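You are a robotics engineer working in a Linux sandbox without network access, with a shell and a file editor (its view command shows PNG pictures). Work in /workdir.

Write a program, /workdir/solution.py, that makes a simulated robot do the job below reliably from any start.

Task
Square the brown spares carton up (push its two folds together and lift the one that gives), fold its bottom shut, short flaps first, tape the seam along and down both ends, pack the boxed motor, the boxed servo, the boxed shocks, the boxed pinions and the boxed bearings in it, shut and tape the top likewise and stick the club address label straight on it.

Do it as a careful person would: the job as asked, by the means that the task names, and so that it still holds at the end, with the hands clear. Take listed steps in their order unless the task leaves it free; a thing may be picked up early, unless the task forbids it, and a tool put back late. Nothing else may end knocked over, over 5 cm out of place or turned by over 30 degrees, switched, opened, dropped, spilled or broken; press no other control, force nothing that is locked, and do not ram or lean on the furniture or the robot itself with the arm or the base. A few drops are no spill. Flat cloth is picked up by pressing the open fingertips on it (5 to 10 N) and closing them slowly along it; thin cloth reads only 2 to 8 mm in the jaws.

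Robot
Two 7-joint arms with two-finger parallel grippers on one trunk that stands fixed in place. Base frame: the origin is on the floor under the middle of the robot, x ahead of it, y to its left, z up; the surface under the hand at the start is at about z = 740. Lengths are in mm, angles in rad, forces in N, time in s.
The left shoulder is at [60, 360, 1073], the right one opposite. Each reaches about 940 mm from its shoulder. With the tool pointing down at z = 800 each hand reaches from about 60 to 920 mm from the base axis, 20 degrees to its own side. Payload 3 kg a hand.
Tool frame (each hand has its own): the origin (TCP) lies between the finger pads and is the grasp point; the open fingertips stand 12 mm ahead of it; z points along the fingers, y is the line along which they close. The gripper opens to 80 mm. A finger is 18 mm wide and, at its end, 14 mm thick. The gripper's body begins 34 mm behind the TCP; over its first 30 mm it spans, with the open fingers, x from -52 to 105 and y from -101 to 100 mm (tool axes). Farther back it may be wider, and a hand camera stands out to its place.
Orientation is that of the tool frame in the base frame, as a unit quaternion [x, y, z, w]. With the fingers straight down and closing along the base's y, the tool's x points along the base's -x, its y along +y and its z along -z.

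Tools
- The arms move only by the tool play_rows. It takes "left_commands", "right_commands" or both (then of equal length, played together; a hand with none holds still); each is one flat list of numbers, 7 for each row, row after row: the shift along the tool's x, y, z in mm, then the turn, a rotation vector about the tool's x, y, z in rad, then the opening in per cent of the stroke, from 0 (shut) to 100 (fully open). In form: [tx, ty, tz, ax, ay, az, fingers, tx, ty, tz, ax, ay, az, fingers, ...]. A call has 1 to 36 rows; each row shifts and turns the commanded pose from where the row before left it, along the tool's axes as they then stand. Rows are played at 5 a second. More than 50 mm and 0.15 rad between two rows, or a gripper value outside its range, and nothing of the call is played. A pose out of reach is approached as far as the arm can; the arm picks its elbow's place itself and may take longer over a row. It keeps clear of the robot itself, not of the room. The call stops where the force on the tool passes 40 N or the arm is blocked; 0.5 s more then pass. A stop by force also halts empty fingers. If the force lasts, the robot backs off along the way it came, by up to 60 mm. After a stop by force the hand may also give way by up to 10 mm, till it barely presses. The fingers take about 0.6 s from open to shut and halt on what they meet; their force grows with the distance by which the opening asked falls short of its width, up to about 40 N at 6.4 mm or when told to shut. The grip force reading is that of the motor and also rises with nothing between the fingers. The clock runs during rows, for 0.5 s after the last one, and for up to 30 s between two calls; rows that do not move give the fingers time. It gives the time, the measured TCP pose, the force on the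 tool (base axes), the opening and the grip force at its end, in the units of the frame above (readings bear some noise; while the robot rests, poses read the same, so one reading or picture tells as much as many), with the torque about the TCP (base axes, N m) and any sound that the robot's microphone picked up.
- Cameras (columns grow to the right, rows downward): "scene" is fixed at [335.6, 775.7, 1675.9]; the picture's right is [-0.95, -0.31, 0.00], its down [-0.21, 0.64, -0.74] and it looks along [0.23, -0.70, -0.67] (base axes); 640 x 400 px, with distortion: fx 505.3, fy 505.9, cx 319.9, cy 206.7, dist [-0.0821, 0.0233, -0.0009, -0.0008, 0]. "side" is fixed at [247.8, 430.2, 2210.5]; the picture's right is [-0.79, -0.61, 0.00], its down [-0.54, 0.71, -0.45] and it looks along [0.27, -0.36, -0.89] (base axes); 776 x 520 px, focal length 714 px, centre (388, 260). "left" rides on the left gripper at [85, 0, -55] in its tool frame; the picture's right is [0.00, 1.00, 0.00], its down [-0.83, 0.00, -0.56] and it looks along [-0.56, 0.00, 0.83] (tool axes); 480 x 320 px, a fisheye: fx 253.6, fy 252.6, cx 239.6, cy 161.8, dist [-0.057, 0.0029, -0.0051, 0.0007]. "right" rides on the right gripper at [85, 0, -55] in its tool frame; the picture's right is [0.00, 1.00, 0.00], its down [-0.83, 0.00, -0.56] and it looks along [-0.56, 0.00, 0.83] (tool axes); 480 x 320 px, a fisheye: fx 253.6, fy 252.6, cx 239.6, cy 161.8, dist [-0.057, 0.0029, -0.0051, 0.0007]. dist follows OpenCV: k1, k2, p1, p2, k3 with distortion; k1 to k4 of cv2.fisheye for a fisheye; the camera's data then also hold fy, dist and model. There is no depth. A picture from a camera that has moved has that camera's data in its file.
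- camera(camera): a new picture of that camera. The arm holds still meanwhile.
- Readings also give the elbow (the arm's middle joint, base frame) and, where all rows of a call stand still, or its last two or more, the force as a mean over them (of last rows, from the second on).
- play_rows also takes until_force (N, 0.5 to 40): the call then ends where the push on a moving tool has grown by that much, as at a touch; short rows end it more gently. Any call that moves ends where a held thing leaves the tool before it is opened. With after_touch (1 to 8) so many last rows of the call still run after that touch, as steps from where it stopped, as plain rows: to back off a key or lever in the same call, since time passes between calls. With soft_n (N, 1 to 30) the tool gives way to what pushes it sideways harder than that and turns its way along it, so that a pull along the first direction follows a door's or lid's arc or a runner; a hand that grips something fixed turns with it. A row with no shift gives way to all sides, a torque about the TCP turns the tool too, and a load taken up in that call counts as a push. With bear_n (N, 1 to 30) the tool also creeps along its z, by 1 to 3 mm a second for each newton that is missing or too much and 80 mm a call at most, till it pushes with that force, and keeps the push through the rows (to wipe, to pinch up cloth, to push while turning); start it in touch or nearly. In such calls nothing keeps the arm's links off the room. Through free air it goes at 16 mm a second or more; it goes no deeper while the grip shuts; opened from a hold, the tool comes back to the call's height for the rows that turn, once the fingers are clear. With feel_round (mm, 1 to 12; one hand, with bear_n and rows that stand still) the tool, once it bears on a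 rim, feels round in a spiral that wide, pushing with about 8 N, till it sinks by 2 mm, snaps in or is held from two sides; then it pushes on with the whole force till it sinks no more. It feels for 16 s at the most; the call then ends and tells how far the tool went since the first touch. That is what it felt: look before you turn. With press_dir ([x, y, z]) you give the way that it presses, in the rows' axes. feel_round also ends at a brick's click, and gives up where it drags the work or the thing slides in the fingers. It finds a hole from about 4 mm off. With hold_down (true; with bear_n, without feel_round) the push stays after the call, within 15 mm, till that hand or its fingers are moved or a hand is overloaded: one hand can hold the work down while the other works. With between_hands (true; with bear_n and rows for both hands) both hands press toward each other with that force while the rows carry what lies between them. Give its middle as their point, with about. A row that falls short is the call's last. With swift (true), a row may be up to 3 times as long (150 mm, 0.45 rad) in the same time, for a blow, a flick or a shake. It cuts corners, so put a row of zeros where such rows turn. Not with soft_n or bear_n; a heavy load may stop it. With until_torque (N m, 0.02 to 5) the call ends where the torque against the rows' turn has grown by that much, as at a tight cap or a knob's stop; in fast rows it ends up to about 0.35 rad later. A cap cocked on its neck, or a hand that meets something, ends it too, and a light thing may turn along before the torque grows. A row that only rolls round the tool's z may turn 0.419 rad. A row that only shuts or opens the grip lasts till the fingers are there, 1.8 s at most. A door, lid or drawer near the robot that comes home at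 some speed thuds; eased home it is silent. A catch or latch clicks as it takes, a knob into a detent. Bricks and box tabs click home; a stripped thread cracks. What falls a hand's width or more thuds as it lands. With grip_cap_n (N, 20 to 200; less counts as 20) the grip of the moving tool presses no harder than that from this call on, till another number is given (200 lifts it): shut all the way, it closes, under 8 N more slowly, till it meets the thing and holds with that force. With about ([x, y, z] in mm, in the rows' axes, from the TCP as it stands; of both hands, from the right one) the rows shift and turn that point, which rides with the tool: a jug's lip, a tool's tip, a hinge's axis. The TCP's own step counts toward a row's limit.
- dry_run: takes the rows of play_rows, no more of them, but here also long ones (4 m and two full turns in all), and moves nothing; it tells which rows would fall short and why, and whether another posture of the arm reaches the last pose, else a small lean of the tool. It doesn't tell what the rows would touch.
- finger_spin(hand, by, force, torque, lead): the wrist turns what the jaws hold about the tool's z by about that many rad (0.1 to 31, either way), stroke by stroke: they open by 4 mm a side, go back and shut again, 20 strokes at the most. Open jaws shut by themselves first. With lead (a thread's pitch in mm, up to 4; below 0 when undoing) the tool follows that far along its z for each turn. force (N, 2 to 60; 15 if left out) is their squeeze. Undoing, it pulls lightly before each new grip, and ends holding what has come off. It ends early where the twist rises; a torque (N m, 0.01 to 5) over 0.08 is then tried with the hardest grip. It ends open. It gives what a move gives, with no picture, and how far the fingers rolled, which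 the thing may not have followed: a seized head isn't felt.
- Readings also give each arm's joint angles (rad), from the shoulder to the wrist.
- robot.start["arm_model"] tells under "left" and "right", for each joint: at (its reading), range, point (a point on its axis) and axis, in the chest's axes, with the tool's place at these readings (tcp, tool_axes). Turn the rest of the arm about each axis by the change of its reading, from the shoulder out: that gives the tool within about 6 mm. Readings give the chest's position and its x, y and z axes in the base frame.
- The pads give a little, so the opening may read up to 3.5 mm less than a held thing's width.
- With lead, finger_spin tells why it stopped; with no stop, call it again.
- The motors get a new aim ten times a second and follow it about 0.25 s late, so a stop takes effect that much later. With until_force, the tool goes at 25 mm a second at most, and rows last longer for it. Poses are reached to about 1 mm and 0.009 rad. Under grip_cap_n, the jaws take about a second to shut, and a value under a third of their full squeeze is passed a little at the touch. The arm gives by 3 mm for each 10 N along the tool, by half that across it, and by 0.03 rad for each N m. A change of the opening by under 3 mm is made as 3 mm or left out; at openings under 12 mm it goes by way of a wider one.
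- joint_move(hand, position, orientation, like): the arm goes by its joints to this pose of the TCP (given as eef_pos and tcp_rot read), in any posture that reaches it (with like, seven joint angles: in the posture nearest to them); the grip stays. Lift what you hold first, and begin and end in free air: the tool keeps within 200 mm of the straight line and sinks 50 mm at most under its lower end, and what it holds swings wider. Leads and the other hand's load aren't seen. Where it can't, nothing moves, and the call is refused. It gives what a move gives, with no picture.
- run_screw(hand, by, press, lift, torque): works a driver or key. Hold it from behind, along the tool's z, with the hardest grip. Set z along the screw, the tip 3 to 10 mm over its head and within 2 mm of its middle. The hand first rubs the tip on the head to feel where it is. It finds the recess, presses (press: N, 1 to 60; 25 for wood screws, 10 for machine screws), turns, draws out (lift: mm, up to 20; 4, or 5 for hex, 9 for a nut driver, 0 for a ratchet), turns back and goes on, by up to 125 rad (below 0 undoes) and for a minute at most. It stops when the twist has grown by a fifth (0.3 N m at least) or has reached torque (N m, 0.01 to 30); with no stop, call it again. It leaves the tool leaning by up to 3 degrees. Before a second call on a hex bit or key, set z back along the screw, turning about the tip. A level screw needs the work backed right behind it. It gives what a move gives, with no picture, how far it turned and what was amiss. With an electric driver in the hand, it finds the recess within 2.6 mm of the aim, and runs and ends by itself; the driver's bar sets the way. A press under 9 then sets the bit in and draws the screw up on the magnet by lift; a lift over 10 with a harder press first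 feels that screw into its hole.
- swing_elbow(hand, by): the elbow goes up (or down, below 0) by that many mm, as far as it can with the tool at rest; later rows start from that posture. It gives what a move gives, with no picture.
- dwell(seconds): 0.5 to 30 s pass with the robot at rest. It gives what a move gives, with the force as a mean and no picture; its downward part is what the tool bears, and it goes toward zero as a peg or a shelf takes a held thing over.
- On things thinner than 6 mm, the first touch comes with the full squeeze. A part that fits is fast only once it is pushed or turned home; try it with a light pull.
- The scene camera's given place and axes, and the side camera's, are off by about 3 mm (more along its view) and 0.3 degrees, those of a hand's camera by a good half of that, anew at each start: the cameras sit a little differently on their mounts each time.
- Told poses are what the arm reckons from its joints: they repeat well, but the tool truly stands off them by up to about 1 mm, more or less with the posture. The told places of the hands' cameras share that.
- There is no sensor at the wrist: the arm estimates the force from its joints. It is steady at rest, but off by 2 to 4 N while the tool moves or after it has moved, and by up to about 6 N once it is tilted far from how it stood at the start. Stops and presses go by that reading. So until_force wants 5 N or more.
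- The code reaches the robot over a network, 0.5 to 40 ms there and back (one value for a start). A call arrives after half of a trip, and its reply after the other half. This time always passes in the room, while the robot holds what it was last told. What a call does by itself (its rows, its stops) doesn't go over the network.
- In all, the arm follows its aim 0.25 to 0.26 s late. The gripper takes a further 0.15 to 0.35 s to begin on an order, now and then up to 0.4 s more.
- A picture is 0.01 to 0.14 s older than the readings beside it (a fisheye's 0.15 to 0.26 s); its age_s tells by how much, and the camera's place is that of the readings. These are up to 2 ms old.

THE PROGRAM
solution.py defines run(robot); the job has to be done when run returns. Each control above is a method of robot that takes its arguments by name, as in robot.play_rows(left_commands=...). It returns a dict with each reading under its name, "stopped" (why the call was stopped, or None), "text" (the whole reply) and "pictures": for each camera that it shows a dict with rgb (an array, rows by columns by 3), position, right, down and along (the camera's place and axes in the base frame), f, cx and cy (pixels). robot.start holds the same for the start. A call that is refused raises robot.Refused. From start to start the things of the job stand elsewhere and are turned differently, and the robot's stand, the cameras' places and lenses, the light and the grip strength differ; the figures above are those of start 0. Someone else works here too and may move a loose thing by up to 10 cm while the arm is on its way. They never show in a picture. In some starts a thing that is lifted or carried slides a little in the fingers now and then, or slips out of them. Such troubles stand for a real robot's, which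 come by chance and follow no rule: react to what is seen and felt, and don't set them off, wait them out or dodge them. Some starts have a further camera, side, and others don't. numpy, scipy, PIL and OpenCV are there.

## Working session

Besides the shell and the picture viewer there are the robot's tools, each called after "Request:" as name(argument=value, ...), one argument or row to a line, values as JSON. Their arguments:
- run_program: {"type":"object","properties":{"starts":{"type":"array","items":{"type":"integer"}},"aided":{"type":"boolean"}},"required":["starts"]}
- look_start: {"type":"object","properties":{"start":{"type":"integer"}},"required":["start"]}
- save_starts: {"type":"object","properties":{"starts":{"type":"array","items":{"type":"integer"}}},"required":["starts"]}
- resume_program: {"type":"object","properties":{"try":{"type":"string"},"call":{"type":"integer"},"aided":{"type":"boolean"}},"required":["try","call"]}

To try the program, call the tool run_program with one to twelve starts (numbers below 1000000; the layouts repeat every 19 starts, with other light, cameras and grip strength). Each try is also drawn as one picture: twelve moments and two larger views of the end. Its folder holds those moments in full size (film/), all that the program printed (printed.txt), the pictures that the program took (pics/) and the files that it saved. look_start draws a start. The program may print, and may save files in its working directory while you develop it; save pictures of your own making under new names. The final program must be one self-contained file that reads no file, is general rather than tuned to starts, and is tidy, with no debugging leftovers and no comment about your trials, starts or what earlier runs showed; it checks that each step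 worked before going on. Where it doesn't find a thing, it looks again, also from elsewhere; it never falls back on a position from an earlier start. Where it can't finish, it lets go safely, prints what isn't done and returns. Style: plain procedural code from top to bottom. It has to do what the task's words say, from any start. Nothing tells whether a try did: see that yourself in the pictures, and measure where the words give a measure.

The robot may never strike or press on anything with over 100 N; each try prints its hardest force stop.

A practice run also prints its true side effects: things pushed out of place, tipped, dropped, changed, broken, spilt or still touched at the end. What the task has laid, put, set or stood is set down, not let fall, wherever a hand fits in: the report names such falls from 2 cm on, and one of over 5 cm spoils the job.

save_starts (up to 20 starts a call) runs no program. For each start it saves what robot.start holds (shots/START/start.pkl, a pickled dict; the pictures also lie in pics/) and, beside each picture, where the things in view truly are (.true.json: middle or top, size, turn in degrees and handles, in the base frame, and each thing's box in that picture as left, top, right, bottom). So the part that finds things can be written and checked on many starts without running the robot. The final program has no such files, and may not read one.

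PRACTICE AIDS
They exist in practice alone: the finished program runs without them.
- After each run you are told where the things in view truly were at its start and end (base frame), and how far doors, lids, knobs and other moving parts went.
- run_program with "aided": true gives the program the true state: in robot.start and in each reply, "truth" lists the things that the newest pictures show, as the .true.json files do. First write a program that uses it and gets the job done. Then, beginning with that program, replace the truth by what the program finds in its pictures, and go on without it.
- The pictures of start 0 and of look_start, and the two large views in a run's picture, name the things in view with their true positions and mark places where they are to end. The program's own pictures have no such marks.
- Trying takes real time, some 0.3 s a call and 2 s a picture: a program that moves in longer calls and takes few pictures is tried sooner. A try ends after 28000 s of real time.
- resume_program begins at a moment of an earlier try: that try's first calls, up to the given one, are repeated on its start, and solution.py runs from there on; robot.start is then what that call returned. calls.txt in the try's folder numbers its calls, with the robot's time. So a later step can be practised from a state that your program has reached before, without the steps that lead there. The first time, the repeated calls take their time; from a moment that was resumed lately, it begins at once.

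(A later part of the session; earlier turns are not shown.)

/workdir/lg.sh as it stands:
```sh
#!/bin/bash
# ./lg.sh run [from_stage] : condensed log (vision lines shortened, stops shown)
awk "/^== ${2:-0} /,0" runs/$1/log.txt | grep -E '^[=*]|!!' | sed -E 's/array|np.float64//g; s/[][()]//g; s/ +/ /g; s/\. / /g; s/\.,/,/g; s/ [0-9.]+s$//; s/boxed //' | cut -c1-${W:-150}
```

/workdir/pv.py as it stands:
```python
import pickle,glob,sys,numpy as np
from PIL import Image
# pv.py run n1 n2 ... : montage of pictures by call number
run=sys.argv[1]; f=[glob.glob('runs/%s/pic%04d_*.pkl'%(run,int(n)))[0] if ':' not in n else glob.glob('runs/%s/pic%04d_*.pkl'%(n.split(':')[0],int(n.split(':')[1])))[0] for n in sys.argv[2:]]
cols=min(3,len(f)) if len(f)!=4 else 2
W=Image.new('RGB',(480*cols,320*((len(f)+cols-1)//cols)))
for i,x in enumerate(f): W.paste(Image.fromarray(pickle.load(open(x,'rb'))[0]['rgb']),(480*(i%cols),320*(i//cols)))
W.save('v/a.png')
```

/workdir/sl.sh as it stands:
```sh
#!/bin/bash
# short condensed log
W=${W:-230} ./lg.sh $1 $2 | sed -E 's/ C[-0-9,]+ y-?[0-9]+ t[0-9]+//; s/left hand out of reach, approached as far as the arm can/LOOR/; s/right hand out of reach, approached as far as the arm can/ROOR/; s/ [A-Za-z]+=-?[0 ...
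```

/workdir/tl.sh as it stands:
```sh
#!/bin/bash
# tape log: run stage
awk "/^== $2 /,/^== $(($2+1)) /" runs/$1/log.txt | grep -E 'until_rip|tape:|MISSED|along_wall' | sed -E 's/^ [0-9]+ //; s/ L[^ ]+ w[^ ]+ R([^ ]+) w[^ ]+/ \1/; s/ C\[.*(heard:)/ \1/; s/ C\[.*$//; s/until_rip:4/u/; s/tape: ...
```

```bash
cd /workdir && C=170 ./sl.sh 086_start126 5 | grep -v 'hover\|tape share' | tail -42;  ./tl.sh 086_start126 6; grep ' q ' runs/086_start126/log.txt | tail -5
```

```text
== 5 fold the bottom call 157 06:47:17
* carton 552 -114 912 0.0 41.13 912, -46, 88, 0 err 0, 3, 0, 0.0
* carton 554 -112 912 0.0 29.31 912, 51, 88, 2 err 1, 3, 0, 0.0
== 6 tape the bottom call 185 06:48:59
* red tape gun 619 -462 11 0.92 1, err 4, 2, 0
 192 drag:3 L1,1,0 w80.0 R0,2,-1 w0.0 !! stopped in row 12 right hand: touch
* carton 554 -112 912 0.0 28.85 912, 51, 88, 2 err 2, 3, 0, 0.0
* red tape gun 611 -426 12 0.87 1, err 2, 2, 0
* MISSED use_gun the tape does not take on an end wall
* carton 564 -107 912 2.5 36.57 912, 90, 88, 2 err 1, 4, 0, 0.5
* red tape gun 615 -424 12 0.92 1, err 1, 2, 0
* MISSED use_gun the tape does not take on an end wall
* carton 552 -83 912 18.0 36.14 912, 90, 88, 2 err 1, 3, 0, 0.0
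* carton 553 -83 912 18.0 36.7 912, 90, 88, 2 err 2, 3, 0, 0.0
* red tape gun 703 -403 13 0.92 1, err 4, 3, 0
* red tape gun 703 -403 13 0.92 1, err 4, 3, 0
 339 drag:3 L-1,0,-2 w80.0 R0,2,0 w0.0 !! stopped in row 12 right hand: touch
* carton 554 -82 912 18.0 36.2 912, 90, 88, 0 err 2, 4, 0, 0.0
* red tape gun 739 -365 2 0.92 1, err 5, 3, 0
* red tape gun 739 -365 2 0.92 1, err 5, 3, 0
 368 hang_gun:8 L0,0,-2 w80.0 R2,1,-3 w22.0 !! ROOR: row 1
* carton 552 -83 912 18.0 37.26 912, 90, 88, 0 err 1, 3, 0, 0.0
* red tape gun 615 -409 0 0.84 1, err 3, 1, 0
 394 tape:8 L1,2,14 w52.0 R-2,2,-4 w22.0 !! ROOR: row 8 row 8: the arm is stretched; short by 16.0 mm and 0.035 rad
* MISSED use_gun out of reach
 397 put_gun:2 L1,1,-1 w52.0 R-2,2,-3 w22.0 !! ROOR: row 2 row 2: joint 2 at its end 1 is at the shoulder; short by 28.0 mm and
* FAILED Short'out of reach'
 399 put_gun:2 L0,0,-1 w52.0 R-2,1,-3 w22.0 !! ROOR: row 1 row 1: the arm is stretched; short by 9.0 mm and 0.0 rad
uuuuu[2,0,-2]rip uuu[1,0,-4]rip uuuuuu[0,1,-2]rip |16:rip 21:rip,rip 27:rip,rip,rip 31:rip uuu[-7,3,-2]rip uuuuu[-7,2,-3]rip uuuuuuuuMISS
   uuuuuuuuuMISS
   MISS
   
   q [0.091, -0.272, 0.321, 2.33, 0.099, 1.077, -0.435] [48.2, 334.9, 1398.1] [0.005, -0.145, -0.131, 2.054, -0.014, 1.23, -0.122] [95.0, -371.0, 1397.1]
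   q [0.379, 0.435, 0.565, 1.967, -0.789, 0.831, 1.758] [225.9, 246.1, 1330.2] [-0.086, 1.47, 0.354, 0.412, 1.395, 1.742, 1.829] [384.2, -359.0, 1027.8]
   q [0.344, 0.291, 0.627, 1.944, -0.63, 0.944, 1.63] [188.9, 262.0, 1356.9] [-0.206, 1.464, 0.571, 0.452, 1.166, 1.754, 1.847] [383.9, -382.0, 1036.9]
   q [0.339, 0.246, 0.648, 1.925, -0.581, 0.993, 1.597] [176.0, 266.0, 1363.0] [-0.166, 1.442, 0.29, 0.429, 1.438, 1.829, 1.852] [383.3, -390.1, 1035.0]
```

```bash
cd /workdir && awk '$1>=200 && $1<=275' runs/086_start126/log.txt | sed -E 's/ [A-Za-z]+=-?[0-9]+//g; s/ w[0-9.]+ R/ R/; s/until_rip:4/u/' | cut -c1-100 | awk 'NR>=8' | head -70; for s in 128 124 114 116 119 120 121 130; do for k in 6 11; do echo -n "$s/$k "; ./tl.sh 086_start$s $k; done; done
```

```text
 209 hold_shut:8 L1,1,12 R1,3,1 w80.0 C[551,-187,861] y0 t90 
 210 take_gun:5 L0,0,12 R0,0,-1 w44.0 C[551,-187,861] y0 t90 
 211 take_gun:6 L0,1,12 R2,2,-1 w44.0 C[551,-187,861] y0 t90 
 212 take_gun:7 L0,1,11 R2,2,1 w44.0 C[551,-187,861] y0 t90 
 213 take_gun:8 L0,1,11 R-1,2,2 w44.0 C[551,-187,861] y0 t90 
 214 take_gun:9 L0,1,11 R0,3,1 w22.0 C[551,-187,861] y0 t90 
 215 take_gun:10 L0,2,12 R-1,2,-3 w22.0 C[551,-187,861] y0 t90 
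 216 take_gun:11 L0,1,11 R-3,2,-2 w22.0 C[551,-187,861] y0 t90 
 217 tape:8 L0,0,12 R-3,0,-3 w21.9 C[551,-187,861] y0 t90 
 218 tape:9 L-1,1,13 R-2,0,0 w22.0 C[551,-187,861] y0 t90 
 219 u L-1,1,12 R-2,2,-2 w22.0 C[551,-187,861] y0 t90 
 220 u L-1,1,12 R-3,3,-3 w22.0 C[551,-187,861] y0 t90 
 221 u L-1,1,13 R-4,1,-3 w22.0 C[551,-187,861] y0 t90 
 222 u L-1,1,12 R1,2,-5 w22.0 C[551,-187,861] y0 t90 
 223 u L-1,1,13 R2,0,-2 w22.0 C[551,-187,861] y0 t90 heard: rip
 224 u L-1,2,13 R2,1,-3 w22.2 C[551,-187,861] y0 t90 
 225 u L-1,1,12 R2,1,-2 w22.2 C[551,-187,861] y0 t90 
 226 u L-2,1,12 R1,0,-4 w22.2 C[551,-187,862] y0 t90 heard: rip
 227 u L-1,1,13 R1,2,-4 w22.2 C[551,-187,861] y0 t90 
 228 u L-1,1,13 R1,1,-4 w22.2 C[551,-187,861] y0 t90 
 229 u L-2,1,13 R1,2,-3 w22.2 C[551,-187,862] y0 t90 
 230 u L-2,1,13 R2,0,-2 w22.2 C[551,-187,862] y0 t90 
 231 u L-2,1,13 R2,2,-3 w22.2 C[551,-187,862] y0 t90 
 232 u L-2,1,13 R0,1,-2 w22.3 C[551,-187,862] y0 t90 heard: rip
 233 tape:11 L-2,1,13 R1,2,-4 w22.3 C[551,-187,862] y0 t90 
 234 tape:13 L-1,0,12 R-2,2,-2 w22.0 C[551,-187,861] y0 t90 
 235 tape:16 L-1,1,13 R-2,4,-2 w22.0 C[551,-187,861] y0 t90 
 236 tape:16 L0,1,13 R-1,2,2 w22.0 C[551,-187,861] y0 t90 heard: rip
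 237 tape:16 L0,0,12 R-1,1,7 w22.0 C[551,-187,861] y0 t90 
 238 tape:21 L0,0,12 R-1,3,9 w22.0 C[551,-187,861] y0 t90 heard: rip, rip
 239 tape:22 L1,0,-2 R0,2,9 w22.0 C[551,-186,861] y0 t90 
 240 tape:23 L0,0,-1 R-2,-1,9 w22.0 C[551,-186,861] y0 t90 
 241 tape:25 L0,0,-1 R-4,3,8 w22.0 C[551,-186,861] y0 t90 
 242 tape:26 L-1,0,15 R-4,1,8 w22.0 C[551,-187,861] y0 t90 
 243 tape:27 L-1,0,15 R0,2,10 w22.0 C[551,-187,861] y0 t90 heard: rip, rip, rip
 244 tape:31 L0,0,15 R-2,3,-1 w22.0 C[551,-186,861] y0 t90 heard: rip
 245 u L2,-1,15 R-6,1,-3 w22.2 C[552,-186,861] y0 t90 
 246 u L3,-1,14 R-6,0,-3 w22.6 C[553,-186,861] y0 t90 
 247 u L2,0,16 R-7,3,-2 w22.7 C[553,-186,861] y0 t90 heard: rip
 248 u L2,-1,15 R-7,0,-2 w23.0 C[553,-186,861] y0 t90 
 249 u L2,-1,15 R-7,2,-3 w23.1 C[553,-186,861] y0 t90 
 250 u L2,-1,15 R-8,4,-2 w23.2 C[553,-186,861] y0 t90 
 251 u L2,-1,15 R-7,2,-3 w23.2 C[553,-186,861] y0 t90 
 252 u L3,-1,14 R-7,2,-3 w23.2 C[553,-186,861] y0 t90 heard: rip
 253 u L2,0,15 R-6,1,-2 w23.2 C[553,-186,861] y0 t90 
 254 u L2,0,15 R-7,2,-3 w23.2 C[553,-186,861] y0 t90 
 255 u L2,-1,15 R-7,2,-3 w23.2 C[553,-186,861] y0 t90 
 256 u L2,0,15 R-8,0,-2 w23.2 C[553,-186,861] y0 t90 
 257 u L2,-1,15 R-6,2,-2 w23.2 C[553,-186,861] y0 t90 
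 258 u L2,-1,15 R-9,3,-2 w23.2 C[553,-186,861] y0 t90 
 259 u L3,-1,14 R-6,2,-2 w23.2 C[553,-186,861] y0 t90 
 260 u L2,-1,15 R-7,3,-4 w23.3 C[553,-186,861] y0 t90 
 261 draw_back:6 L1,0,0 R-3,2,-4 w23.3 C[563,-183,861] y2 t90 
 262 lift_hands:3 L1,0,-1 R-4,1,-3 w23.3 C[564,-183,861] y2 t90 
 263 put_gun:2 L1,0,-1 R-3,3,-2 w23.3 C[564,-183,861] y2 t90 heard: snap
 264 put_gun:3 L1,0,-1 R-2,2,-5 w22.0 C[564,-183,861] y2 t90 
 265 put_gun:4 L1,0,-1 R-2,0,-2 w22.0 C[564,-183,861] y2 t90 
 266 put_gun:5 L1,1,0 R-1,2,5 w22.0 C[564,-183,861] y2 t90 
 267 put_gun:6 L1,1,0 R0,2,1 w44.0 C[564,-183,861] y2 t90 
 268 put_gun:7 L1,1,0 R1,3,1 w44.0 C[564,-183,861] y2 t90 
 269 put_gun:8 L0,0,-1 R1,3,1 w44.0 C[564,-183,861] y2 t90 
 270 lift_hands:3 L0,0,-1 R1,2,0 w44.0 C[564,-183,861] y2 t90 
 271 rest:6 L0,0,-2 R1,2,-1 w80.0 C[564,-183,861] y2 t90 
 272 find_carton:7 L0,0,-1 R-1,4,0 w80.0 C[564,-183,861] y2 t90 
 273 find_carton:8 L0,0,-1 R-1,4,0 w80.0 C[564,-183,861] y2 t90 
128/6 uu[9,0,3]rip uuu[10,0,3]rip uuuuu[12,2,1]rip |16:rip 21:rip 27:rip,rip,rip u[2,2,4]rip uuu[-1,1,4]rip uuuuu[0,2,3]rip 35:snap 
128/11 uuu[12,0,2]rip uuu[13,0,-2]rip uuuuu[13,0,0]rip |21:rip,rip 27:rip,rip,rip uu[4,2,2]rip uuu[0,1,4]rip uuuuu[1,1,5]rip 35:snap 
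124/6 uuu[2,-6,-2]rip uuu[4,-6,-2]rip uuuuu[5,-5,-2]rip |16:rip 21:rip 27:rip,rip,rip uuu[-8,-4,0]rip uuu[-9,-5,0]rip uuuuu[-8,-5,-1]rip 
124/11 uuu[5,-3,-1]rip uuu[6,-4,-2]rip uuuuu[5,-3,-3]rip |16:rip 21:rip,rip 27:rip,rip,rip u[-7,-6,-2]rip uuu[-9,-3,0]rip uuuuu[-11,-5,0]rip 35:snap 
114/6 uuuu[3,-2,-7]rip uuu[4,-3,-6]rip uuuuu[4,-3,-7]rip |16:rip 21:rip,rip 27:rip,rip,rip u[-7,-2,-4]rip uuu[-9,-2,-6]rip uuuuu[-9,-2,-6]rip 35:snap 
114/11 uuuuu[4,-2,-5]rip uuu[5,-2,-8]rip uuuuu[5,-2,-8]rip |16:rip 21:rip 27:rip,rip,rip u[-8,-1,-5]rip uuu[-10,-1,-4]rip uuuuu[-9,-4,-6]rip 34:snap,rip 35:snap 
116/6 uuu[4,5,-1]rip uuu[4,4,-4]rip uuuuu[5,4,-2]rip |16:rip 21:rip 27:rip,rip,rip u[-2,5,-2]rip uuu[-3,4,-3]rip uuuuu[-4,4,-3]rip 
116/11 uuuuu[6,7,-1]rip uuu[6,5,-3]rip uuuuu[8,5,-2]rip |16:rip 21:rip,rip 27:rip,rip,rip u[-7,5,0]rip uu[-8,5,-1]rip uuuuu[-7,6,-1]rip 35:snap 
119/6 uuuu[4,0,-7]rip uuu[5,-2,-7]rip uuuuuu[7,2,-7]rip |16:rip 21:rip,rip 27:rip,rip,rip u[-6,1,-5]rip uuu[-9,2,-4]rip uuuuu[-7,2,-6]rip 35:snap 
119/11 uuuu[5,-1,-6]rip uuu[7,-1,-8]rip uuuuu[7,0,-9]rip |16:rip 21:rip 27:rip,rip,rip u[-4,3,-4]rip uuu[-7,3,-6]rip uuuuu[-7,4,-4]rip 35:snap 
120/6 uuu[6,-3,-5]rip uuu[6,-2,-8]rip uuuuu[6,-2,-9]rip |16:rip 21:rip,rip 27:rip,rip,rip uu[-5,-4,-9]rip uuu[-4,-2,-5]rip uuuuu[-4,-1,-6]rip 
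120/11 uuu[6,-2,-8]rip uuu[6,-3,-9]rip uuuuu[4,-4,-9]rip |16:rip 21:rip 27:rip,rip,rip uu[-5,-2,-8]rip uu[-8,-1,-4]rip uuuuu[-7,-2,-4]rip 35:snap 
121/6 uuuuuu[2,3,-7]rip uuu[2,1,-7]rip uuuuu[3,2,-8]rip |16:rip 21:rip,rip 27:rip,rip,rip u[-7,1,-6]rip uu[-9,2,-7]rip uuuuu[-8,2,-8]rip 35:snap 
121/11 uuuu[1,2,-6]rip uuu[2,1,-7]rip uuuuu[4,1,-8]rip |21:rip,rip 27:rip,rip,rip u[-6,2,-7]rip uu[-8,3,-6]rip uuuuu[-10,2,-5]rip 35:snap 
130/6 uuu[7,-1,-2]rip uuu[8,-1,-1]rip uuuuu[10,-1,-1]rip |16:rip 21:rip 27:rip,rip,rip u[2,-1,-1]rip uuuuu[0,-2,-1]rip uuu[-2,-1,-1]rip 
130/11 uuuuu[9,-1,-1]rip uuu[11,0,-1]rip uuuuu[12,-1,-4]rip |16:rip 21:rip,rip 27:rip,rip,rip uu[-3,-1,-2]rip uuu[-4,-2,-2]rip uuuuu[-5,-2,-2]rip 35:snap 
```

```bash
cd /workdir && C=150 ./sl.sh 086_start119 0 | grep -v 'tape share' | awk '/^== 9 /{exit} {print}' | tail -42; awk '/^== 7 /,/^== 9 /' runs/086_start119/log.txt | sed -E 's/ w[0-9.]+ R/ R/; s/ [Kfl]b?[bw]f?=-?[0-9]+//g' | cut -c1-140 | head -50
```

```text
* pinions 612 100 88 0.74 err 2, -2, 0
* bearings 410 21 32 0.6 err 0, 2, -3
* red tape gun 636 -352 14 0.88 1, err 0, 1, 0
* club address label 814 186 -7 0.84 err -3, -0, 0
* carton 548 -114 750 -156.5 12.07 750, 0, 0, 0 err None
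== 1 make room call 10 06:39:35
* bearings 411 20 34 0.79 err 1, 1, -1
* hover pick left 411 20 758 tilt 0 cam 34 clash 0
* servo 493 46 102 0.93 err -0, -2, 0
* hover pick left 493 46 758 tilt 14 cam 102 clash 0
* shocks 734 62 35 0.95 err 2, -1, -1
* hover pick left 734 62 758 tilt 0 cam -145 clash 0
* motor 590 178 47 0.93 err 0, 0, 0
* hover pick left 590 178 770 tilt 14 cam 137 clash 1
* pinions 610 103 177 0.87 err -0, 1, 0
* hover pick left 610 103 758 tilt 0 cam 87 clash 0
== 2 square the carton up call 83 06:44:24
* carton 552 -112 750 -156.5 15.45 750, 0, 0, 0 err 0, 1, 0, -0.5
* carton 510 -96 750 -96.0 19.58 750, 0, 0, 0 err -41, 17, 0, 60.0
* carton 512 -98 750 -91.0 20.92 750, 0, 0, 0 err -39, 15, 0, 65.0
* carton 514 -32 888 -91.0 23.92 888, 0, 0, -2 err -101, 53, 0, 65.0
== 3 stand it bottom up call 129 06:47:34
* carton 556 -70 912 -90.5 27.37 912, 0, 0, 0 err -0, -0, 0, -0.5
* carton 540 -68 912 -0.5 27.88 912, 0, 0, 10 err -0, -0, 0, -0.5
== 4 open the bottom flaps call 154 06:49:02
* carton 538 -76 912 -1.5 38.62 912, -46, 0, 6 err 1, 1, 0, -0.5
== 5 fold the bottom call 165 06:49:35
* carton 536 -76 912 -1.0 41.85 912, -46, 88, 2 err 0, 1, 0, 0.0
* carton 536 -71 912 -1.0 27.8 912, 51, 88, 4 err 0, 0, 0, 0.0
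== 6 tape the bottom call 193 06:51:08
* red tape gun 636 -352 14 0.93 1, err -0, 1, 0
* carton 536 -70 912 -1.0 35.73 912, 90, 88, 2 err -0, 1, 0, 0.0
* red tape gun 638 -354 15 0.93 1, err 0, -1, 1
== 7 turn the carton over call 268 06:54:11
* carton 554 -70 843 -1.5 32.83 843, 0, 0, -2 err 1, 1, 0, -0.5
== 8 open the top flaps call 282 06:54:54
 285 spread:8 L-1,-4,1 w79.8 R0,1,1 w79.8 !! stopped in row 5 left hand: FORCE 40 N 
* MISSED spread stopped in row 5 left hand: FORCE 40 N 
* carton 610 -108 843 -15.0 29.16 843, -15, 0, -2 err -2, 1, 0, 0.0
* carton 612 -108 843 -14.5 28.5 843, -15, 0, -2 err 0, 0, 0, 0.5
* carton 611 -109 843 -14.5 38.2 843, -69, 0, -2 err -0, 1, 0, 0.5
* carton 606 -108 843 -18.0 39.61 843, -69, -45, -2 err -0, 0, 0, -1.0
== 7 turn the carton over call 268  06:54:11
 269 roll_over:10 L-3,-3,1 R-1,1,-2 w49.9 C[532,-142,861] y-1 t90 Ktf=1 rbf=90 rw=87 
 270 roll_over:11 L0,-1,0 R-1,0,-1 w49.9 C[532,-142,861] y-1 t90 Ktf=1 ftf=1 rbf=90 
 271 squeeze:3 L-1,8,0 R0,-7,-1 w49.8 C[533,-143,861] y-1 t90 Ktf=1 ftf=1 rbf=90 
 272 roll_over:13 L-2,7,-2 R-2,-6,-4 w49.8 C[533,-142,896] y-1 t90 Ktf=1 ftf=1 rbf=90 
 273 roll_over:14 L-2,7,1 R1,-7,-2 w49.9 C[556,-143,815] y179 t90 Ktf=1 ftf=1 rbf=90 
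 274 roll_over:15 L-4,8,2 R0,-7,1 w49.9 C[556,-143,792] y179 t90 Ktf=1 ftf=1 rbf=90 
 275 roll_over:16 L-3,-1,0 R0,2,-1 w49.9 C[555,-143,792] y179 t90 Ktf=1 ftf=1 rbf=90 
 276 roll_over:17 L-2,0,0 R-1,1,-3 w49.9 C[555,-143,792] y179 t90 Ktf=1 ftf=1 
 277 lift_hands:3 L-3,-1,-1 R2,1,-3 w49.9 C[555,-143,792] y179 t90 Ktf=1 ftf=1 rw=87 
 278 find_carton:7 L-1,1,0 R3,1,-2 w79.8 C[555,-143,792] y179 t90 Ktf=1 ftf=1 rw=87 
 279 find_carton:8 L-1,1,0 R3,1,-2 w79.8 C[555,-143,792] y179 t90 Ktf=1 ftf=1 rw=87 
* carton [554. -70. 843.] -1.5 32.83 (843, 0, 0, -2) err (array([1., 1., 0.]), np.float64(-0.5)) 6.3s
* tape share [0.0, 0.27]
 282 rest:6 L-1,0,0 R3,0,-2 w79.8 C[555,-143,792] y179 t90 Ktf=1 ftf=1 
== 8 open the top flaps call 282  06:54:54
 283 spread:6 L-1,0,0 R-1,1,-2 w79.8 C[555,-143,792] y179 t90 Ktf=1 ftf=1 rw=87 
 284 spread:7 L-1,0,1 R0,1,-2 w79.8 C[555,-143,792] y179 t90 Ktf=-1 rw=87 
 285 spread:8 L-1,-4,1 R0,1,1 w79.8 C[554,-145,792] y178 t90 Ktf=-18 ftf=-17 rw=87 !! stopped in row 5 (left hand): the force on the tool pa
* MISSED spread stopped in row 5 (left hand): the force on the tool passed its limit at 40 N (the readings are from 
 286 draw_back:4 L-1,-4,1 R0,1,1 w79.8 C[554,-145,792] y178 t90 Ktf=-19 ftf=-17 rw=87 
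 287 draw_back:6 L-1,-6,0 R0,6,-4 w79.8 C[553,-144,821] y178 t90 Ktf=-24 ftf=-24 rw=87 
 288 lift_hands:3 L-2,-7,-2 R0,6,-3 w79.8 C[553,-144,892] y178 t90 Ktf=-25 ftf=-25 rw=87 
 289 rest:6 L-2,-2,0 R1,-1,-3 w79.8 C[597,-179,792] y165 t90 Ktf=-18 ftf=-17 
 290 find_carton:7 L0,-1,0 R0,-1,-2 w79.8 C[597,-179,792] y165 t90 Ktf=-18 ftf=-17 rw=87 
 291 find_carton:8 L0,0,0 R0,-1,-2 w79.8 C[597,-179,792] y165 t90 Ktf=-18 ftf=-17 rw=87 
* carton [ 610. -108.  843.] -15.0 29.16 (843, -15, 0, -2) err (array([-2.,  1.,  0.]), np.float64(0.0)) 6.4s
 294 find_carton:7 L-1,0,0 R0,2,-2 w79.8 C[597,-179,792] y165 t90 Ktf=-18 ftf=-17 rw=87 
 295 find_carton:8 L-1,0,0 R0,1,-2 w79.8 C[597,-179,792] y165 t90 Ktf=-18 ftf=-17 rw=87 
* carton [ 612. -108.  843.] -14.5 28.5 (843, -15, 0, -2) err (array([0., 0., 0.]), np.float64(0.5)) 21.5s
 298 rest:6 L0,2,1 R-1,-1,-2 w79.8 C[597,-179,792] y165 t90 Ktf=-18 ftf=-17 
 299 spread:6 L-1,1,1 R1,1,-3 w79.8 C[597,-179,792] y165 t90 Ktf=-18 ftf=-17 rw=87 
 300 spread:7 L-1,-1,0 R-1,1,-2 w79.8 C[597,-179,792] y165 t90 Ktf=-18 ftf=-17 rw=87 
 301 spread:8 L0,0,6 R1,0,4 w79.8 C[596,-180,792] y165 t90 Ktf=-120 ftf=-124 
 302 spread:9 L0,0,5 R1,0,3 w79.8 C[596,-180,792] y165 t90 Ktf=-120 ftf=-124 
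 303 spread:10 L-2,1,0 R1,0,-2 w79.8 C[596,-180,792] y165 t90 Ktf=-72 ftf=-74 
 304 spread:11 L0,0,-1 R2,0,-2 w79.8 C[596,-180,792] y165 t90 Ktf=-72 ftf=-74 rw=87 
 305 lift_hands:3 L-2,0,0 R1,2,-1 w79.8 C[596,-180,792] y165 t90 Ktf=-72 ftf=-74 rw=87 
 306 find_carton:7 L-1,0,-1 R1,0,-2 w79.8 C[596,-180,792] y165 t90 Ktf=-72 ftf=-74 rw=87 
 307 find_carton:8 L-2,0,0 R2,1,-2 w79.8 C[596,-180,792] y165 t90 Ktf=-72 ftf=-74 rw=87 
* carton [ 611. -109.  843.] -14.5 38.2 (843, -69, 0, -2) err (array([-0.,  1.,  0.]), np.float64(0.5)) 8.3s
 310 rest:6 L0,0,0 R1,1,-2 w79.8 C[596,-180,792] y165 t90 Ktf=-72 ftf=-74 
 311 around:2 L1,0,-1 R0,0,-2 w79.8 C[596,-180,792] y165 t90 Ktf=-72 ftf=-74 rw=87 
 312 posture:3 L1,0,-1 R0,0,-3 w79.8 C[596,-180,792] y165 t90 Ktf=-72 ftf=-74 rw=87 
 313 spread:6 L1,-1,0 R0,0,-3 w59.8 C[596,-180,792] y165 t90 Ktf=-72 ftf=-74 rbf=90 rw=87 
 314 spread:7 L-1,0,0 R0,1,-1 w59.8 C[596,-180,792] y165 t90 Ktf=-72 ftf=-74 rbf=90 rw=87 
 315 spread:8 L2,0,2 R-2,0,2 w60.0 C[588,-178,792] y163 t90 ftf=-74 ltf=-84 rbf=90 rtf=-84 rw=87 
 316 spread:9 L0,-1,2 R-1,-1,2 w59.8 C[588,-178,792] y163 t90 Ktf=-71 ltf=-85 rbf=90 rtf=-84 rw=87 
 317 spread:10 L-1,1,-1 R0,2,-3 w59.8 C[588,-178,792] y163 t90 Ktf=-71 ftf=-74 ltf=-49 rbf=90 rtf=-49 rw=87 
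 318 spread:11 L0,0,-2 R0,-1,-3 w59.8 C[588,-178,792] y163 t90 Ktf=-71 ftf=-74 ltf=-49 rbf=90 rtf=-49 rw=87 
```

```bash
cd /workdir && C=150 ./sl.sh 086_start125 0 | head -30; echo ...; C=150 ./sl.sh 086_start132 0 | awk 'NR>9' | head -48
```

```text
== 0 find the things call 0 06:36:41
* motor 689 -30 67 0.84 err -2, -0, 1
* servo 438 42 170 0.85 err -3, 3, -2
* shocks 715 -210 152 0.88 err -2, -0, 0
* pinions 597 -17 78 0.73 err -1, 1, 1
* bearings 809 -106 122 0.7 err -2, 1, 10
* red tape gun 672 -546 8 0.74 1, err None
* club address label 836 24 17 0.76 err -0, 2, 1
* carton 497 -250 750 -107.5 11.22 750, 0, 0, 0 err -3, 0, 0, -0.5
== 1 make room call 10 06:38:56
* pinions 596 -17 80 0.15 err -2, 1, 3
* pinions 597 -17 78 0.73 err -1, 1, 1
* MISSED park the box has moved
* pinions 596 -17 80 0.24 err -2, 1, 3
* pinions 597 -16 76 0.73 err -1, 2, -1
* MISSED park the box has moved
* pinions 596 -17 77 0.34 err -2, 1, 0
* pinions 597 -16 78 0.73 err -1, 2, 1
* MISSED park the box has moved
* pinions 596 -17 78 0.16 err -2, 1, 1
* pinions 597 -17 78 0.73 err -1, 1, 0
* MISSED park the box has moved
* pinions 595 -18 74 0.42 err -3, 0, -3
* pinions 597 -16 78 0.73 err -1, 2, 1
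* MISSED park the box has moved
* pinions 596 -17 77 0.25 err -2, 1, 0
* pinions 597 -16 78 0.73 err -1, 2, 1
* MISSED park the box has moved
* pinions 595 -17 75 0.27 err -3, 1, -2
* pinions 597 -16 78 0.73 err -1, 2, 0
...
== 1 make room call 10 06:39:37
* pinions 651 135 92 0.34 err 2, -2, -4
* pinions 651 135 8 0.69 err 2, -2, 2
* MISSED park the box has moved
* pinions 648 139 5 0.86 err -1, 2, -1
* hover pick left 648 139 758 tilt 0 cam 5 clash 0
* MISSED park the fingers hold nothing
* pinions 702 106 7 0.77 err 2, -1, 0
* MISSED park the box has moved
* pinions 702 106 7 0.76 err 2, -1, 0
* hover pick left 702 106 758 tilt 0 cam -173 clash 0
* motor 469 129 0 0.9 err 1, -2, 0
* hover pick left 469 129 770 tilt 14 cam 0 clash 0
* servo 683 247 109 0.26 err 110, 126, 33
* servo 575 118 77 0.86 err 2, -3, 1
* MISSED park the box has moved
* servo 575 119 77 0.24 err 2, -2, 1
* servo 574 118 74 0.87 err 1, -3, -2
* MISSED park the box has moved
* servo 575 119 76 0.28 err 2, -2, 0
* servo 575 117 74 0.86 err 2, -4, -2
* MISSED park the box has moved
* servo 574 119 76 0.34 err 1, -2, 0
* servo 574 118 77 0.87 err 1, -3, 1
* MISSED park the box has moved
* servo 656 245 109 0.2 err 83, 124, 33
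* servo 575 117 76 0.85 err 2, -4, 0
* MISSED park the box has moved
* servo 575 119 76 0.3 err 2, -2, 0
* servo 574 118 77 0.87 err 1, -3, 1
* MISSED park the box has moved
* servo 574 119 76 0.39 err 1, -2, 0
* servo 575 118 77 0.86 err 2, -3, 1
* MISSED park the box has moved
* servo 574 119 76 0.3 err 1, -2, 0
* servo 574 117 76 0.87 err 1, -4, 0
* MISSED park the box has moved
* servo 591 244 114 0.19 err 18, 123, 38
* servo 575 118 77 0.88 err 2, -3, 1
* MISSED park the box has moved
* servo 634 245 110 0.21 err 61, 124, 34
* servo 574 118 77 0.87 err 1, -3, 1
* MISSED park the box has moved
* servo 660 246 105 0.2 err 87, 125, 29
* servo 576 121 74 0.85 err 3, -0, -2
* MISSED park the box has moved
* servo 572 121 77 0.93 err -1, -0, 1
* hover pick left 572 121 758 tilt 14 cam 77 clash 0
```

```bash
cd /workdir && ls runs/086_start125/pic00* | head -12 | xargs -n1 basename | tr '\n' ' '; grep -n -B1 '^\* boxed servo' runs/086_start132/log.txt | grep -A1 photos -m0; grep -B1 '^\* boxed servo' runs/086_start132/log.txt | head -12 | cut -c1-80; sed -n 1,142p see.py
```

```text
pic0004_left.pkl pic0005_right.pkl pic0008_left.pkl pic0009_right.pkl pic0014_left.pkl pic0019_left.pkl pic0020_right.pkl pic0023_left.pkl pic0024_right.pkl pic0031_left.pkl pic0036_left.pkl pic0037_right.pkl * boxed motor [466. 130.] -2 0.85 () err (array([-2., -1.]), -2)
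* boxed servo [575. 118.] 77 0.86 () err (array([ 2., -3.]), 1)
--
 78 look_at_box:10 L2,1,0 w79.9 R-1,0,0 w79.9 rw=2 
* boxed servo [683. 247.] 109 0.26 () err (array([110., 126.]), 33)
--
 87 survey:8 L0,0,0 w79.9 R-1,1,0 w79.9  
* boxed servo [575. 118.] 77 0.86 () err (array([ 2., -3.]), 1)
--
 95 look_at_box:10 L1,0,0 w79.9 R0,1,0 w79.9 rw=2 
* boxed servo [575. 119.] 77 0.24 () err (array([ 2., -2.]), 1)
--


# Seeing

def project(view, points):
    """Pixels of these points in a hand camera's picture."""
    q = (points - np.array(view['position'])) @ np.transpose([view['right'], view['down'], view['along']])
    r = np.maximum(np.hypot(q[..., 0], q[..., 1]), 1e-9)
    angle = np.arctan2(r, q[..., 2])
    scale = angle * np.polyval([*view['dist'][::-1], 1], np.minimum(angle, 1.3) ** 2) / r
    return np.stack([view['cx'] + view['f'] * scale * q[..., 0], view['cy'] + view['fy'] * scale * q[..., 1]], -1).astype(np.float32)


def sample(view, layer, points):
    """A layer of the picture at an array of points with two axes; 0 where the camera does not see them."""
    pixels = project(view, points)
    return cv2.remap(view[layer], pixels[..., 0], pixels[..., 1], cv2.INTER_LINEAR)


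def ramp(value, low, high):
    return np.clip((value - low) / (high - low), 0, 1).astype(np.float32)


def develop(picture):
    """Add layers that tell how surely each pixel is of a colour, with the light's cast judged from the wooden table."""
    view = dict(picture)
    rgb = cv2.GaussianBlur(picture['rgb'].astype(np.float32) + 2, (0, 0), 0.6)
    rows, columns = np.indices(rgb.shape[:2])
    aside = abs(columns - view['cx'])
    seen = (np.hypot(aside, rows - view['cy']) < 240) & ~((rows > 222) & (aside > 78) & (aside < rows - 80)) & (rows < 305 - aside / 9)
    hue, sat, value = cv2.split(cv2.cvtColor(rgb, cv2.COLOR_RGB2HSV))
    wood = seen & (hue > 18) & (hue < 60) & (sat > 0.18) & (value > 50)
    if wood.mean() > 0.05:
        rgb *= np.float32([1.18, 1, 0.755] / np.median(rgb[wood] / rgb[wood][:, 1:2], axis=0))
    hue, sat, value = cv2.split(cv2.cvtColor(rgb, cv2.COLOR_RGB2HSV))
    tint = lambda low, high, least: ramp(abs(wrap(hue - (low + high) / 2)) - (high - low) / 2, 2, -2) * ramp(sat, least - 0.04, least + 0.04)
    layers = dict(red=tint(-15, 17, 0.15), orange=tint(14, 29, 0.2), yellow=tint(42, 62, 0.4), green=tint(85, 180, 0.12),
                  blue=tint(195, 245, 0.2), tape=tint(22, 44, 0.57), white=ramp(sat, 0.18, 0.1) * ramp(value, 60, 90), seen=np.ones_like(hue))
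    layers['wood'] = tint(27, 50, 0.12) * ramp(sat, 0.6, 0.5) * ramp(value, 20, 35)
    layers['thing'] = 1 - layers['wood']
    _, patches, sizes, _ = cv2.connectedComponentsWithStats(np.uint8(seen & (layers['wood'] > 0.5)), connectivity=4)
    layers['table'] = layers['wood'] * np.float32(sizes[patches, 4] > 2000)
    bright = value / cv2.dilate(cv2.blur(value * layers['white'] + 1, (9, 9)), np.ones((41, 41)))
    layers['paper'] = cv2.morphologyEx(layers['white'] * ramp(bright, 0.55, 0.75), cv2.MORPH_CLOSE, np.ones((7, 7)))
    layers['vivid'] = layers['thing'] * ramp(sat, 0.35, 0.45) * ramp(value, 40, 60)
    layers['dark'] = layers['thing'] * ramp(bright, 0.7, 0.5)
    for name, layer in layers.items():
        view[name] = layer * seen
    view['light'] = np.log(rgb + 10)
    return view


def plane(centre, half, step, yaw=0):
    """A square grid of points on a level plane, its columns counting along that heading."""
    line = np.arange(-round(half / step), round(half / step) + 1) * step
    return centre + line[None, :, None] * heading(yaw) + line[:, None, None] * heading(yaw + 90)


def fit_solid(view, colours, parts, guess, span, yaws, others=0.6):
    """Fit the silhouette of convex parts to the pixels of these colours, coarsely and then finely. Returns centre, yaw and score."""
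    centre, step = np.array(guess, float), 2.0
    size = abs(np.vstack(parts)[:, :2]).max() * 1.3 + 15
    for _ in range(3):
        fits, middle = [], round(size / step)
        for yaw in yaws:
            R, grid = rot(Z, yaw), plane(centre, size + span, step, yaw)
            eye, inside = (view['position'] - centre) @ R, np.zeros((2 * middle + 1,) * 2, np.uint8)
            for part in parts:
                cells = (eye + (part - eye) * eye[2] / (eye[2] - part[:, 2:]))[:, :2] / step + middle
                cv2.fillConvexPoly(inside, cv2.convexHull(np.int32(np.round(16 * cells))), 1, shift=4)
            ring = (cv2.distanceTransform(1 - inside, cv2.DIST_L2, 3) < 9 / step) - inside
            layer = np.clip(sum(sample(view, colour, grid) for colour in colours), others * sample(view, 'thing', grid), 1)
            table = cv2.matchTemplate(layer, np.float32((inside - ring.astype(float)) / inside.sum()), cv2.TM_CCORR)
            _, score, _, place = cv2.minMaxLoc(table)
            fits.append((centre + R[:, :2] @ (np.array(place) - (len(table) - 1) / 2) * step, yaw, score))
        centre, yaw, score = max(fits, key=lambda fit: fit[2])
        yaws = yaw + np.linspace(-1, 1, 7) * (yaws[1] - yaws[0])
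        span, step = 3 * step + 0.1 * span, max(step / 2, size / 150)
    return centre, yaw, score


def block(xs, ys, zs):
    return np.array([[x, y, z] for x in xs for y in ys for z in zs], float)


BOXES = {'motor': ('red', 42, 62, 40), 'servo': ('blue', 44, 56, 26), 'shocks': ('green', 36, 66, 22),
         'pinions': ('yellow', 40, 44, 20), 'bearings': ('orange', 32, 40, 24)}
GUN = [np.array([[38 + 37 * cos(t), 8.5 + 37 * sin(t), 22] for t in range(0, 360, 15)]), block((-152, -22), (-28, -6), (-15, 11))]
GUN_ON_EDGE = [np.array([[38 + 54 * cos(t), y, 25 + 54 * sin(t)] for t in range(0, 360, 15) for y in (-26, 26)])]


def share(view, layer, centre, yaw, across, along):
    """How much of a level rectangle is of this colour."""
    return sample(view, layer, centre + plane(0 * Z, 0.5, 0.04) * [across, along, 0] @ rot(Z, yaw).T).mean()


def peaks(likely, grid, count):
    for _ in range(count):
        _, top, _, place = cv2.minMaxLoc(likely)
        if top > 1e-3:
            yield grid[place[1], place[0]]
        cv2.circle(likely, place, 18, 0, -1)


def find_box(views, name, near=(600, 0), span=420):
    """The middle of a box's top, the heading of its short side and the score of the best fit."""
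    colour, across, along, height = BOXES[name]
    grid, fits = plane(np.array([*near[:2], TABLE + height]), span + 60, 3.0), [(None, 0, 0)]
    for view in views:
        local = lambda layer, cells: cv2.blur(sample(view, layer, grid), (cells, cells))
        for guess in peaks(local(colour, 17) * local('white', 7) * local('wood', 41), grid, 2):
            top, yaw, score = fit_solid(view, (colour, 'white'), [block((-across / 2, across / 2), (-along / 2, along / 2), (0, -height))],
                                        guess, 24, np.arange(0, 180, 7.5))
            for layer in (colour, 'white'):
                score *= min(1, share(view, layer, top, yaw, across, along) / 0.1)
            fits.append((top, yaw, score * min(1, share(view, 'seen', top, yaw, across + 20, along + 20)) ** 2))
    return max(fits, key=lambda fit: fit[2])


def gun_top(centre, yaw, up):
    """The top of the roll. Up is 1 where the gun lies with its hub up, -1 with its plate up, and 0 where it stands on edge."""
    return centre + rot(Z, yaw) @ [38, 8.5 * up, 29 if up else 79]


def find_gun(views):
    """The tape gun by its red handle and the roll beyond: its middle, its heading, the score and which side is up."""
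    grid, fits = plane(np.array([600, -280, 780]), 360, 3.0), [(None, 0, 0, 1)]
    for view in views:
        local = lambda layer, cells: cv2.blur(sample(view, layer, grid), (cells, cells))
        for guess in peaks(local('red', 7) * local('wood', 21), grid, 5):
            handle, along, score = fit_solid(view, ('red',), [block((-65, 65), (-11, 11), (0, -26))], guess, 70, np.arange(0, 180, 7.5), 0)
            for yaw in (along, along - 180):
                for up, face, weight in ((1, 'red', 1), (-1, 'white', 1), (0, 'tape', 0.85)):
                    centre = handle + rot(Z, yaw) @ [84, 18 * up, -11]
                    roll = lambda layer, size: share(view, layer, gun_top(centre, yaw, up), yaw, size, size)
                    sure = weight * score * roll(face, 24) * min(1, roll('tape', 100) / 0.1)
                    if up >= 0 and sure > 0.25:
                        centre = fit_solid(view, ('red', face), GUN if up else GUN_ON_EDGE, centre, 12 if up else 40, yaw + np.array([0, 1]))[0]
                    fits.append((centre, wrap(yaw), sure, up))
    return max(fits, key=lambda fit: fit[2])
```

```bash
cd /workdir && python3 pv.py 086_start125 14 31 086_start132:79 086_start132:96
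```

```text
(no output)
```

View /workdir/v/a.png

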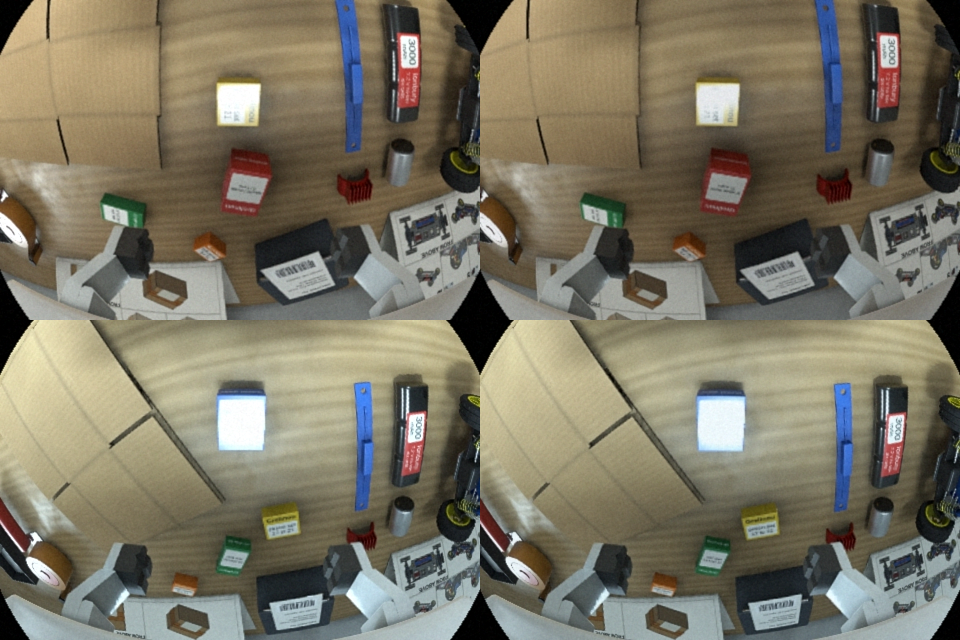

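```bash
cd /workdir && C=150 ./sl.sh 086_start123 5 | grep -v 'tape share' | head -50;  ./tl.sh 086_start123 6 | head -5
```

```text
== 5 fold the bottom call 198 06:48:43
* carton 543 -186 912 2.0 37.8 912, -51, 88, 0 err -2, -0, 0, 0.0
* carton 542 -179 912 1.5 27.23 912, 51, 88, 2 err -2, -1, 0, -0.5
== 6 tape the bottom call 226 06:50:21
* red tape gun 646 -507 1 0.88 1, err -1, -1, 0
* hover slide right 684 -501 813 tilt 26 cam 90 clash 0
 233 drag:3 L1,0,0 w80.1 R0,-1,-1 w0.0 !! stopped in row 11 right hand: touch
* carton 544 -178 912 1.5 28.32 912, 51, 88, 2 err -1, -1, 0, -0.5
* red tape gun 644 -470 0 0.88 1, err -4, -1, 0
 256 take_gun:10 L-1,1,7 w51.9 R1,0,-2 w0.0 !! stopped in row 10 right hand: the held thing left the tool; the commanded pose is now the measured one
* MISSED use_gun stopped in row 10 right hand: the held thing left the tool; the commanded pose is now the measured
* carton 538 -180 912 1.5 26.82 912, 56, 88, 0 err -2, -1, 0, -0.5
* red tape gun None 0 0 1, err False
* red tape gun 574 -412 -3 0.91 1, err 1, -2, 1
* hover fetch_gun right 438 -422 769 tilt 0 cam -3 clash 1
 285 hang_gun:8 L1,0,-2 w80.1 R0,0,-4 w21.9 !! ROOR: row 1
* carton 538 -180 912 1.5 28.15 912, 56, 88, 2 err -1, -1, 0, -0.5
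* red tape gun 643 -472 -1 0.85 1, err -3, -1, -1
* carton 540 -178 912 1.5 22.89 912, 90, 88, 0 err -1, -1, 0, -0.5
* red tape gun 643 -474 -1 0.87 1, err -3, -2, 0
* carton 540 -179 912 2.0 22.85 912, 90, 88, 0 err -2, -0, 0, 0.0
* red tape gun 702 -477 -1 0.91 1, err -3, -1, 0
* hover slide right 740 -469 810 tilt 0 cam 150 clash 0
 441 drag:3 L0,1,-1 w80.1 R0,-2,0 w0.0 !! stopped in row 10 right hand: touch
 442 drag:5 L0,1,-1 w80.1 R1,-2,0 w0.0 !! stopped in row 5 right hand: FORCE 40 N 
* MISSED slide_gun stopped in row 5 right hand: FORCE 40 N 
* carton 540 -179 912 2.5 24.46 912, 90, 88, 0 err -2, -0, 0, 0.5
* red tape gun 702 -477 -2 0.91 1, err -3, -2, -1
* hover slide right 740 -470 810 tilt 0 cam -150 clash 0
 458 drag:3 L0,0,-2 w80.1 R1,-1,-1 w0.0 !! stopped in row 11 right hand: touch
* carton 540 -178 912 1.5 23.09 912, 90, 88, 0 err -2, 0, 0, -0.5
* red tape gun 703 -450 -1 0.92 1, err -4, -0, 0
 481 take_gun:10 L-2,1,0 w51.9 R0,-1,-2 w0.0 !! stopped in row 8 right hand: the held thing left the tool; the commanded pose is now the measured one
* MISSED use_gun stopped in row 8 right hand: the held thing left the tool; the commanded pose is now the measured 
* carton 540 -180 912 1.5 22.68 912, 90, 88, 0 err -2, 0, 0, -0.5
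* red tape gun 640 -437 -4 0.86 1, err -4, -2, 0
 504 take_gun:10 L-1,1,1 w51.9 R1,-1,-1 w0.0 !! stopped in row 8 right hand: the held thing left the tool; the commanded pose is now the measured one
* MISSED use_gun stopped in row 8 right hand: the held thing left the tool; the commanded pose is now the measured 
* carton 539 -180 912 1.5 23.43 912, 90, 88, 0 err -3, -1, 0, -0.5
* red tape gun None 0 0 1, err False
* red tape gun 576 -428 -2 0.91 1, err 2, -2, 1
* hover slide right 614 -421 810 tilt 0 cam 75 clash 0
 530 drag:3 L0,1,0 w80.1 R0,-1,-1 w0.0 !! stopped in row 12 right hand: touch
* carton 540 -180 912 2.0 23.69 912, 90, 88, 0 err -2, -1, 0, 0.0
* red tape gun 673 -464 -3 0.93 1, err -2, -1, 0
 553 take_gun:10 L0,2,2 w51.9 R0,1,-1 w0.0 !! stopped in row 6 right hand: the held thing left the tool; the commanded pose is now the measured one
* MISSED use_gun stopped in row 6 right hand: the held thing left the tool; the commanded pose is now the measured 
* carton 540 -180 912 2.0 22.73 912, 90, 88, 0 err -2, 0, 0, 0.0
* red tape gun 631 -446 -9 0.79 1, err -3, -1, 0
 576 take_gun:10 L-1,1,0 w51.9 R0,-1,-1 w0.0 !! stopped in row 7 right hand: the held thing left the tool; the commanded pose is now the measured one
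MISS
   uuu[3,-1,-3]rip uuuu[4,-1,-5]rip uuuuu[1,0,-4]rip |16:rip 21:rip 27:rip,rip,rip uu[-4,-1,-4]rip uu[-5,-2,-4]rip uuuuu[-5,-1,-3]rip uuu[2,-1,-2]rip uuuu[4,-1,-5]rip uuuuuu[4,0,-4]rip 13:rip 21:rip,rip 27:rip,rip,rip uuu[-5,-2,-3]rip uu[-6,-1,-4]rip uuuuu[-6,-1,-4]rip MISS
   MISS
   MISS
   MISS
```

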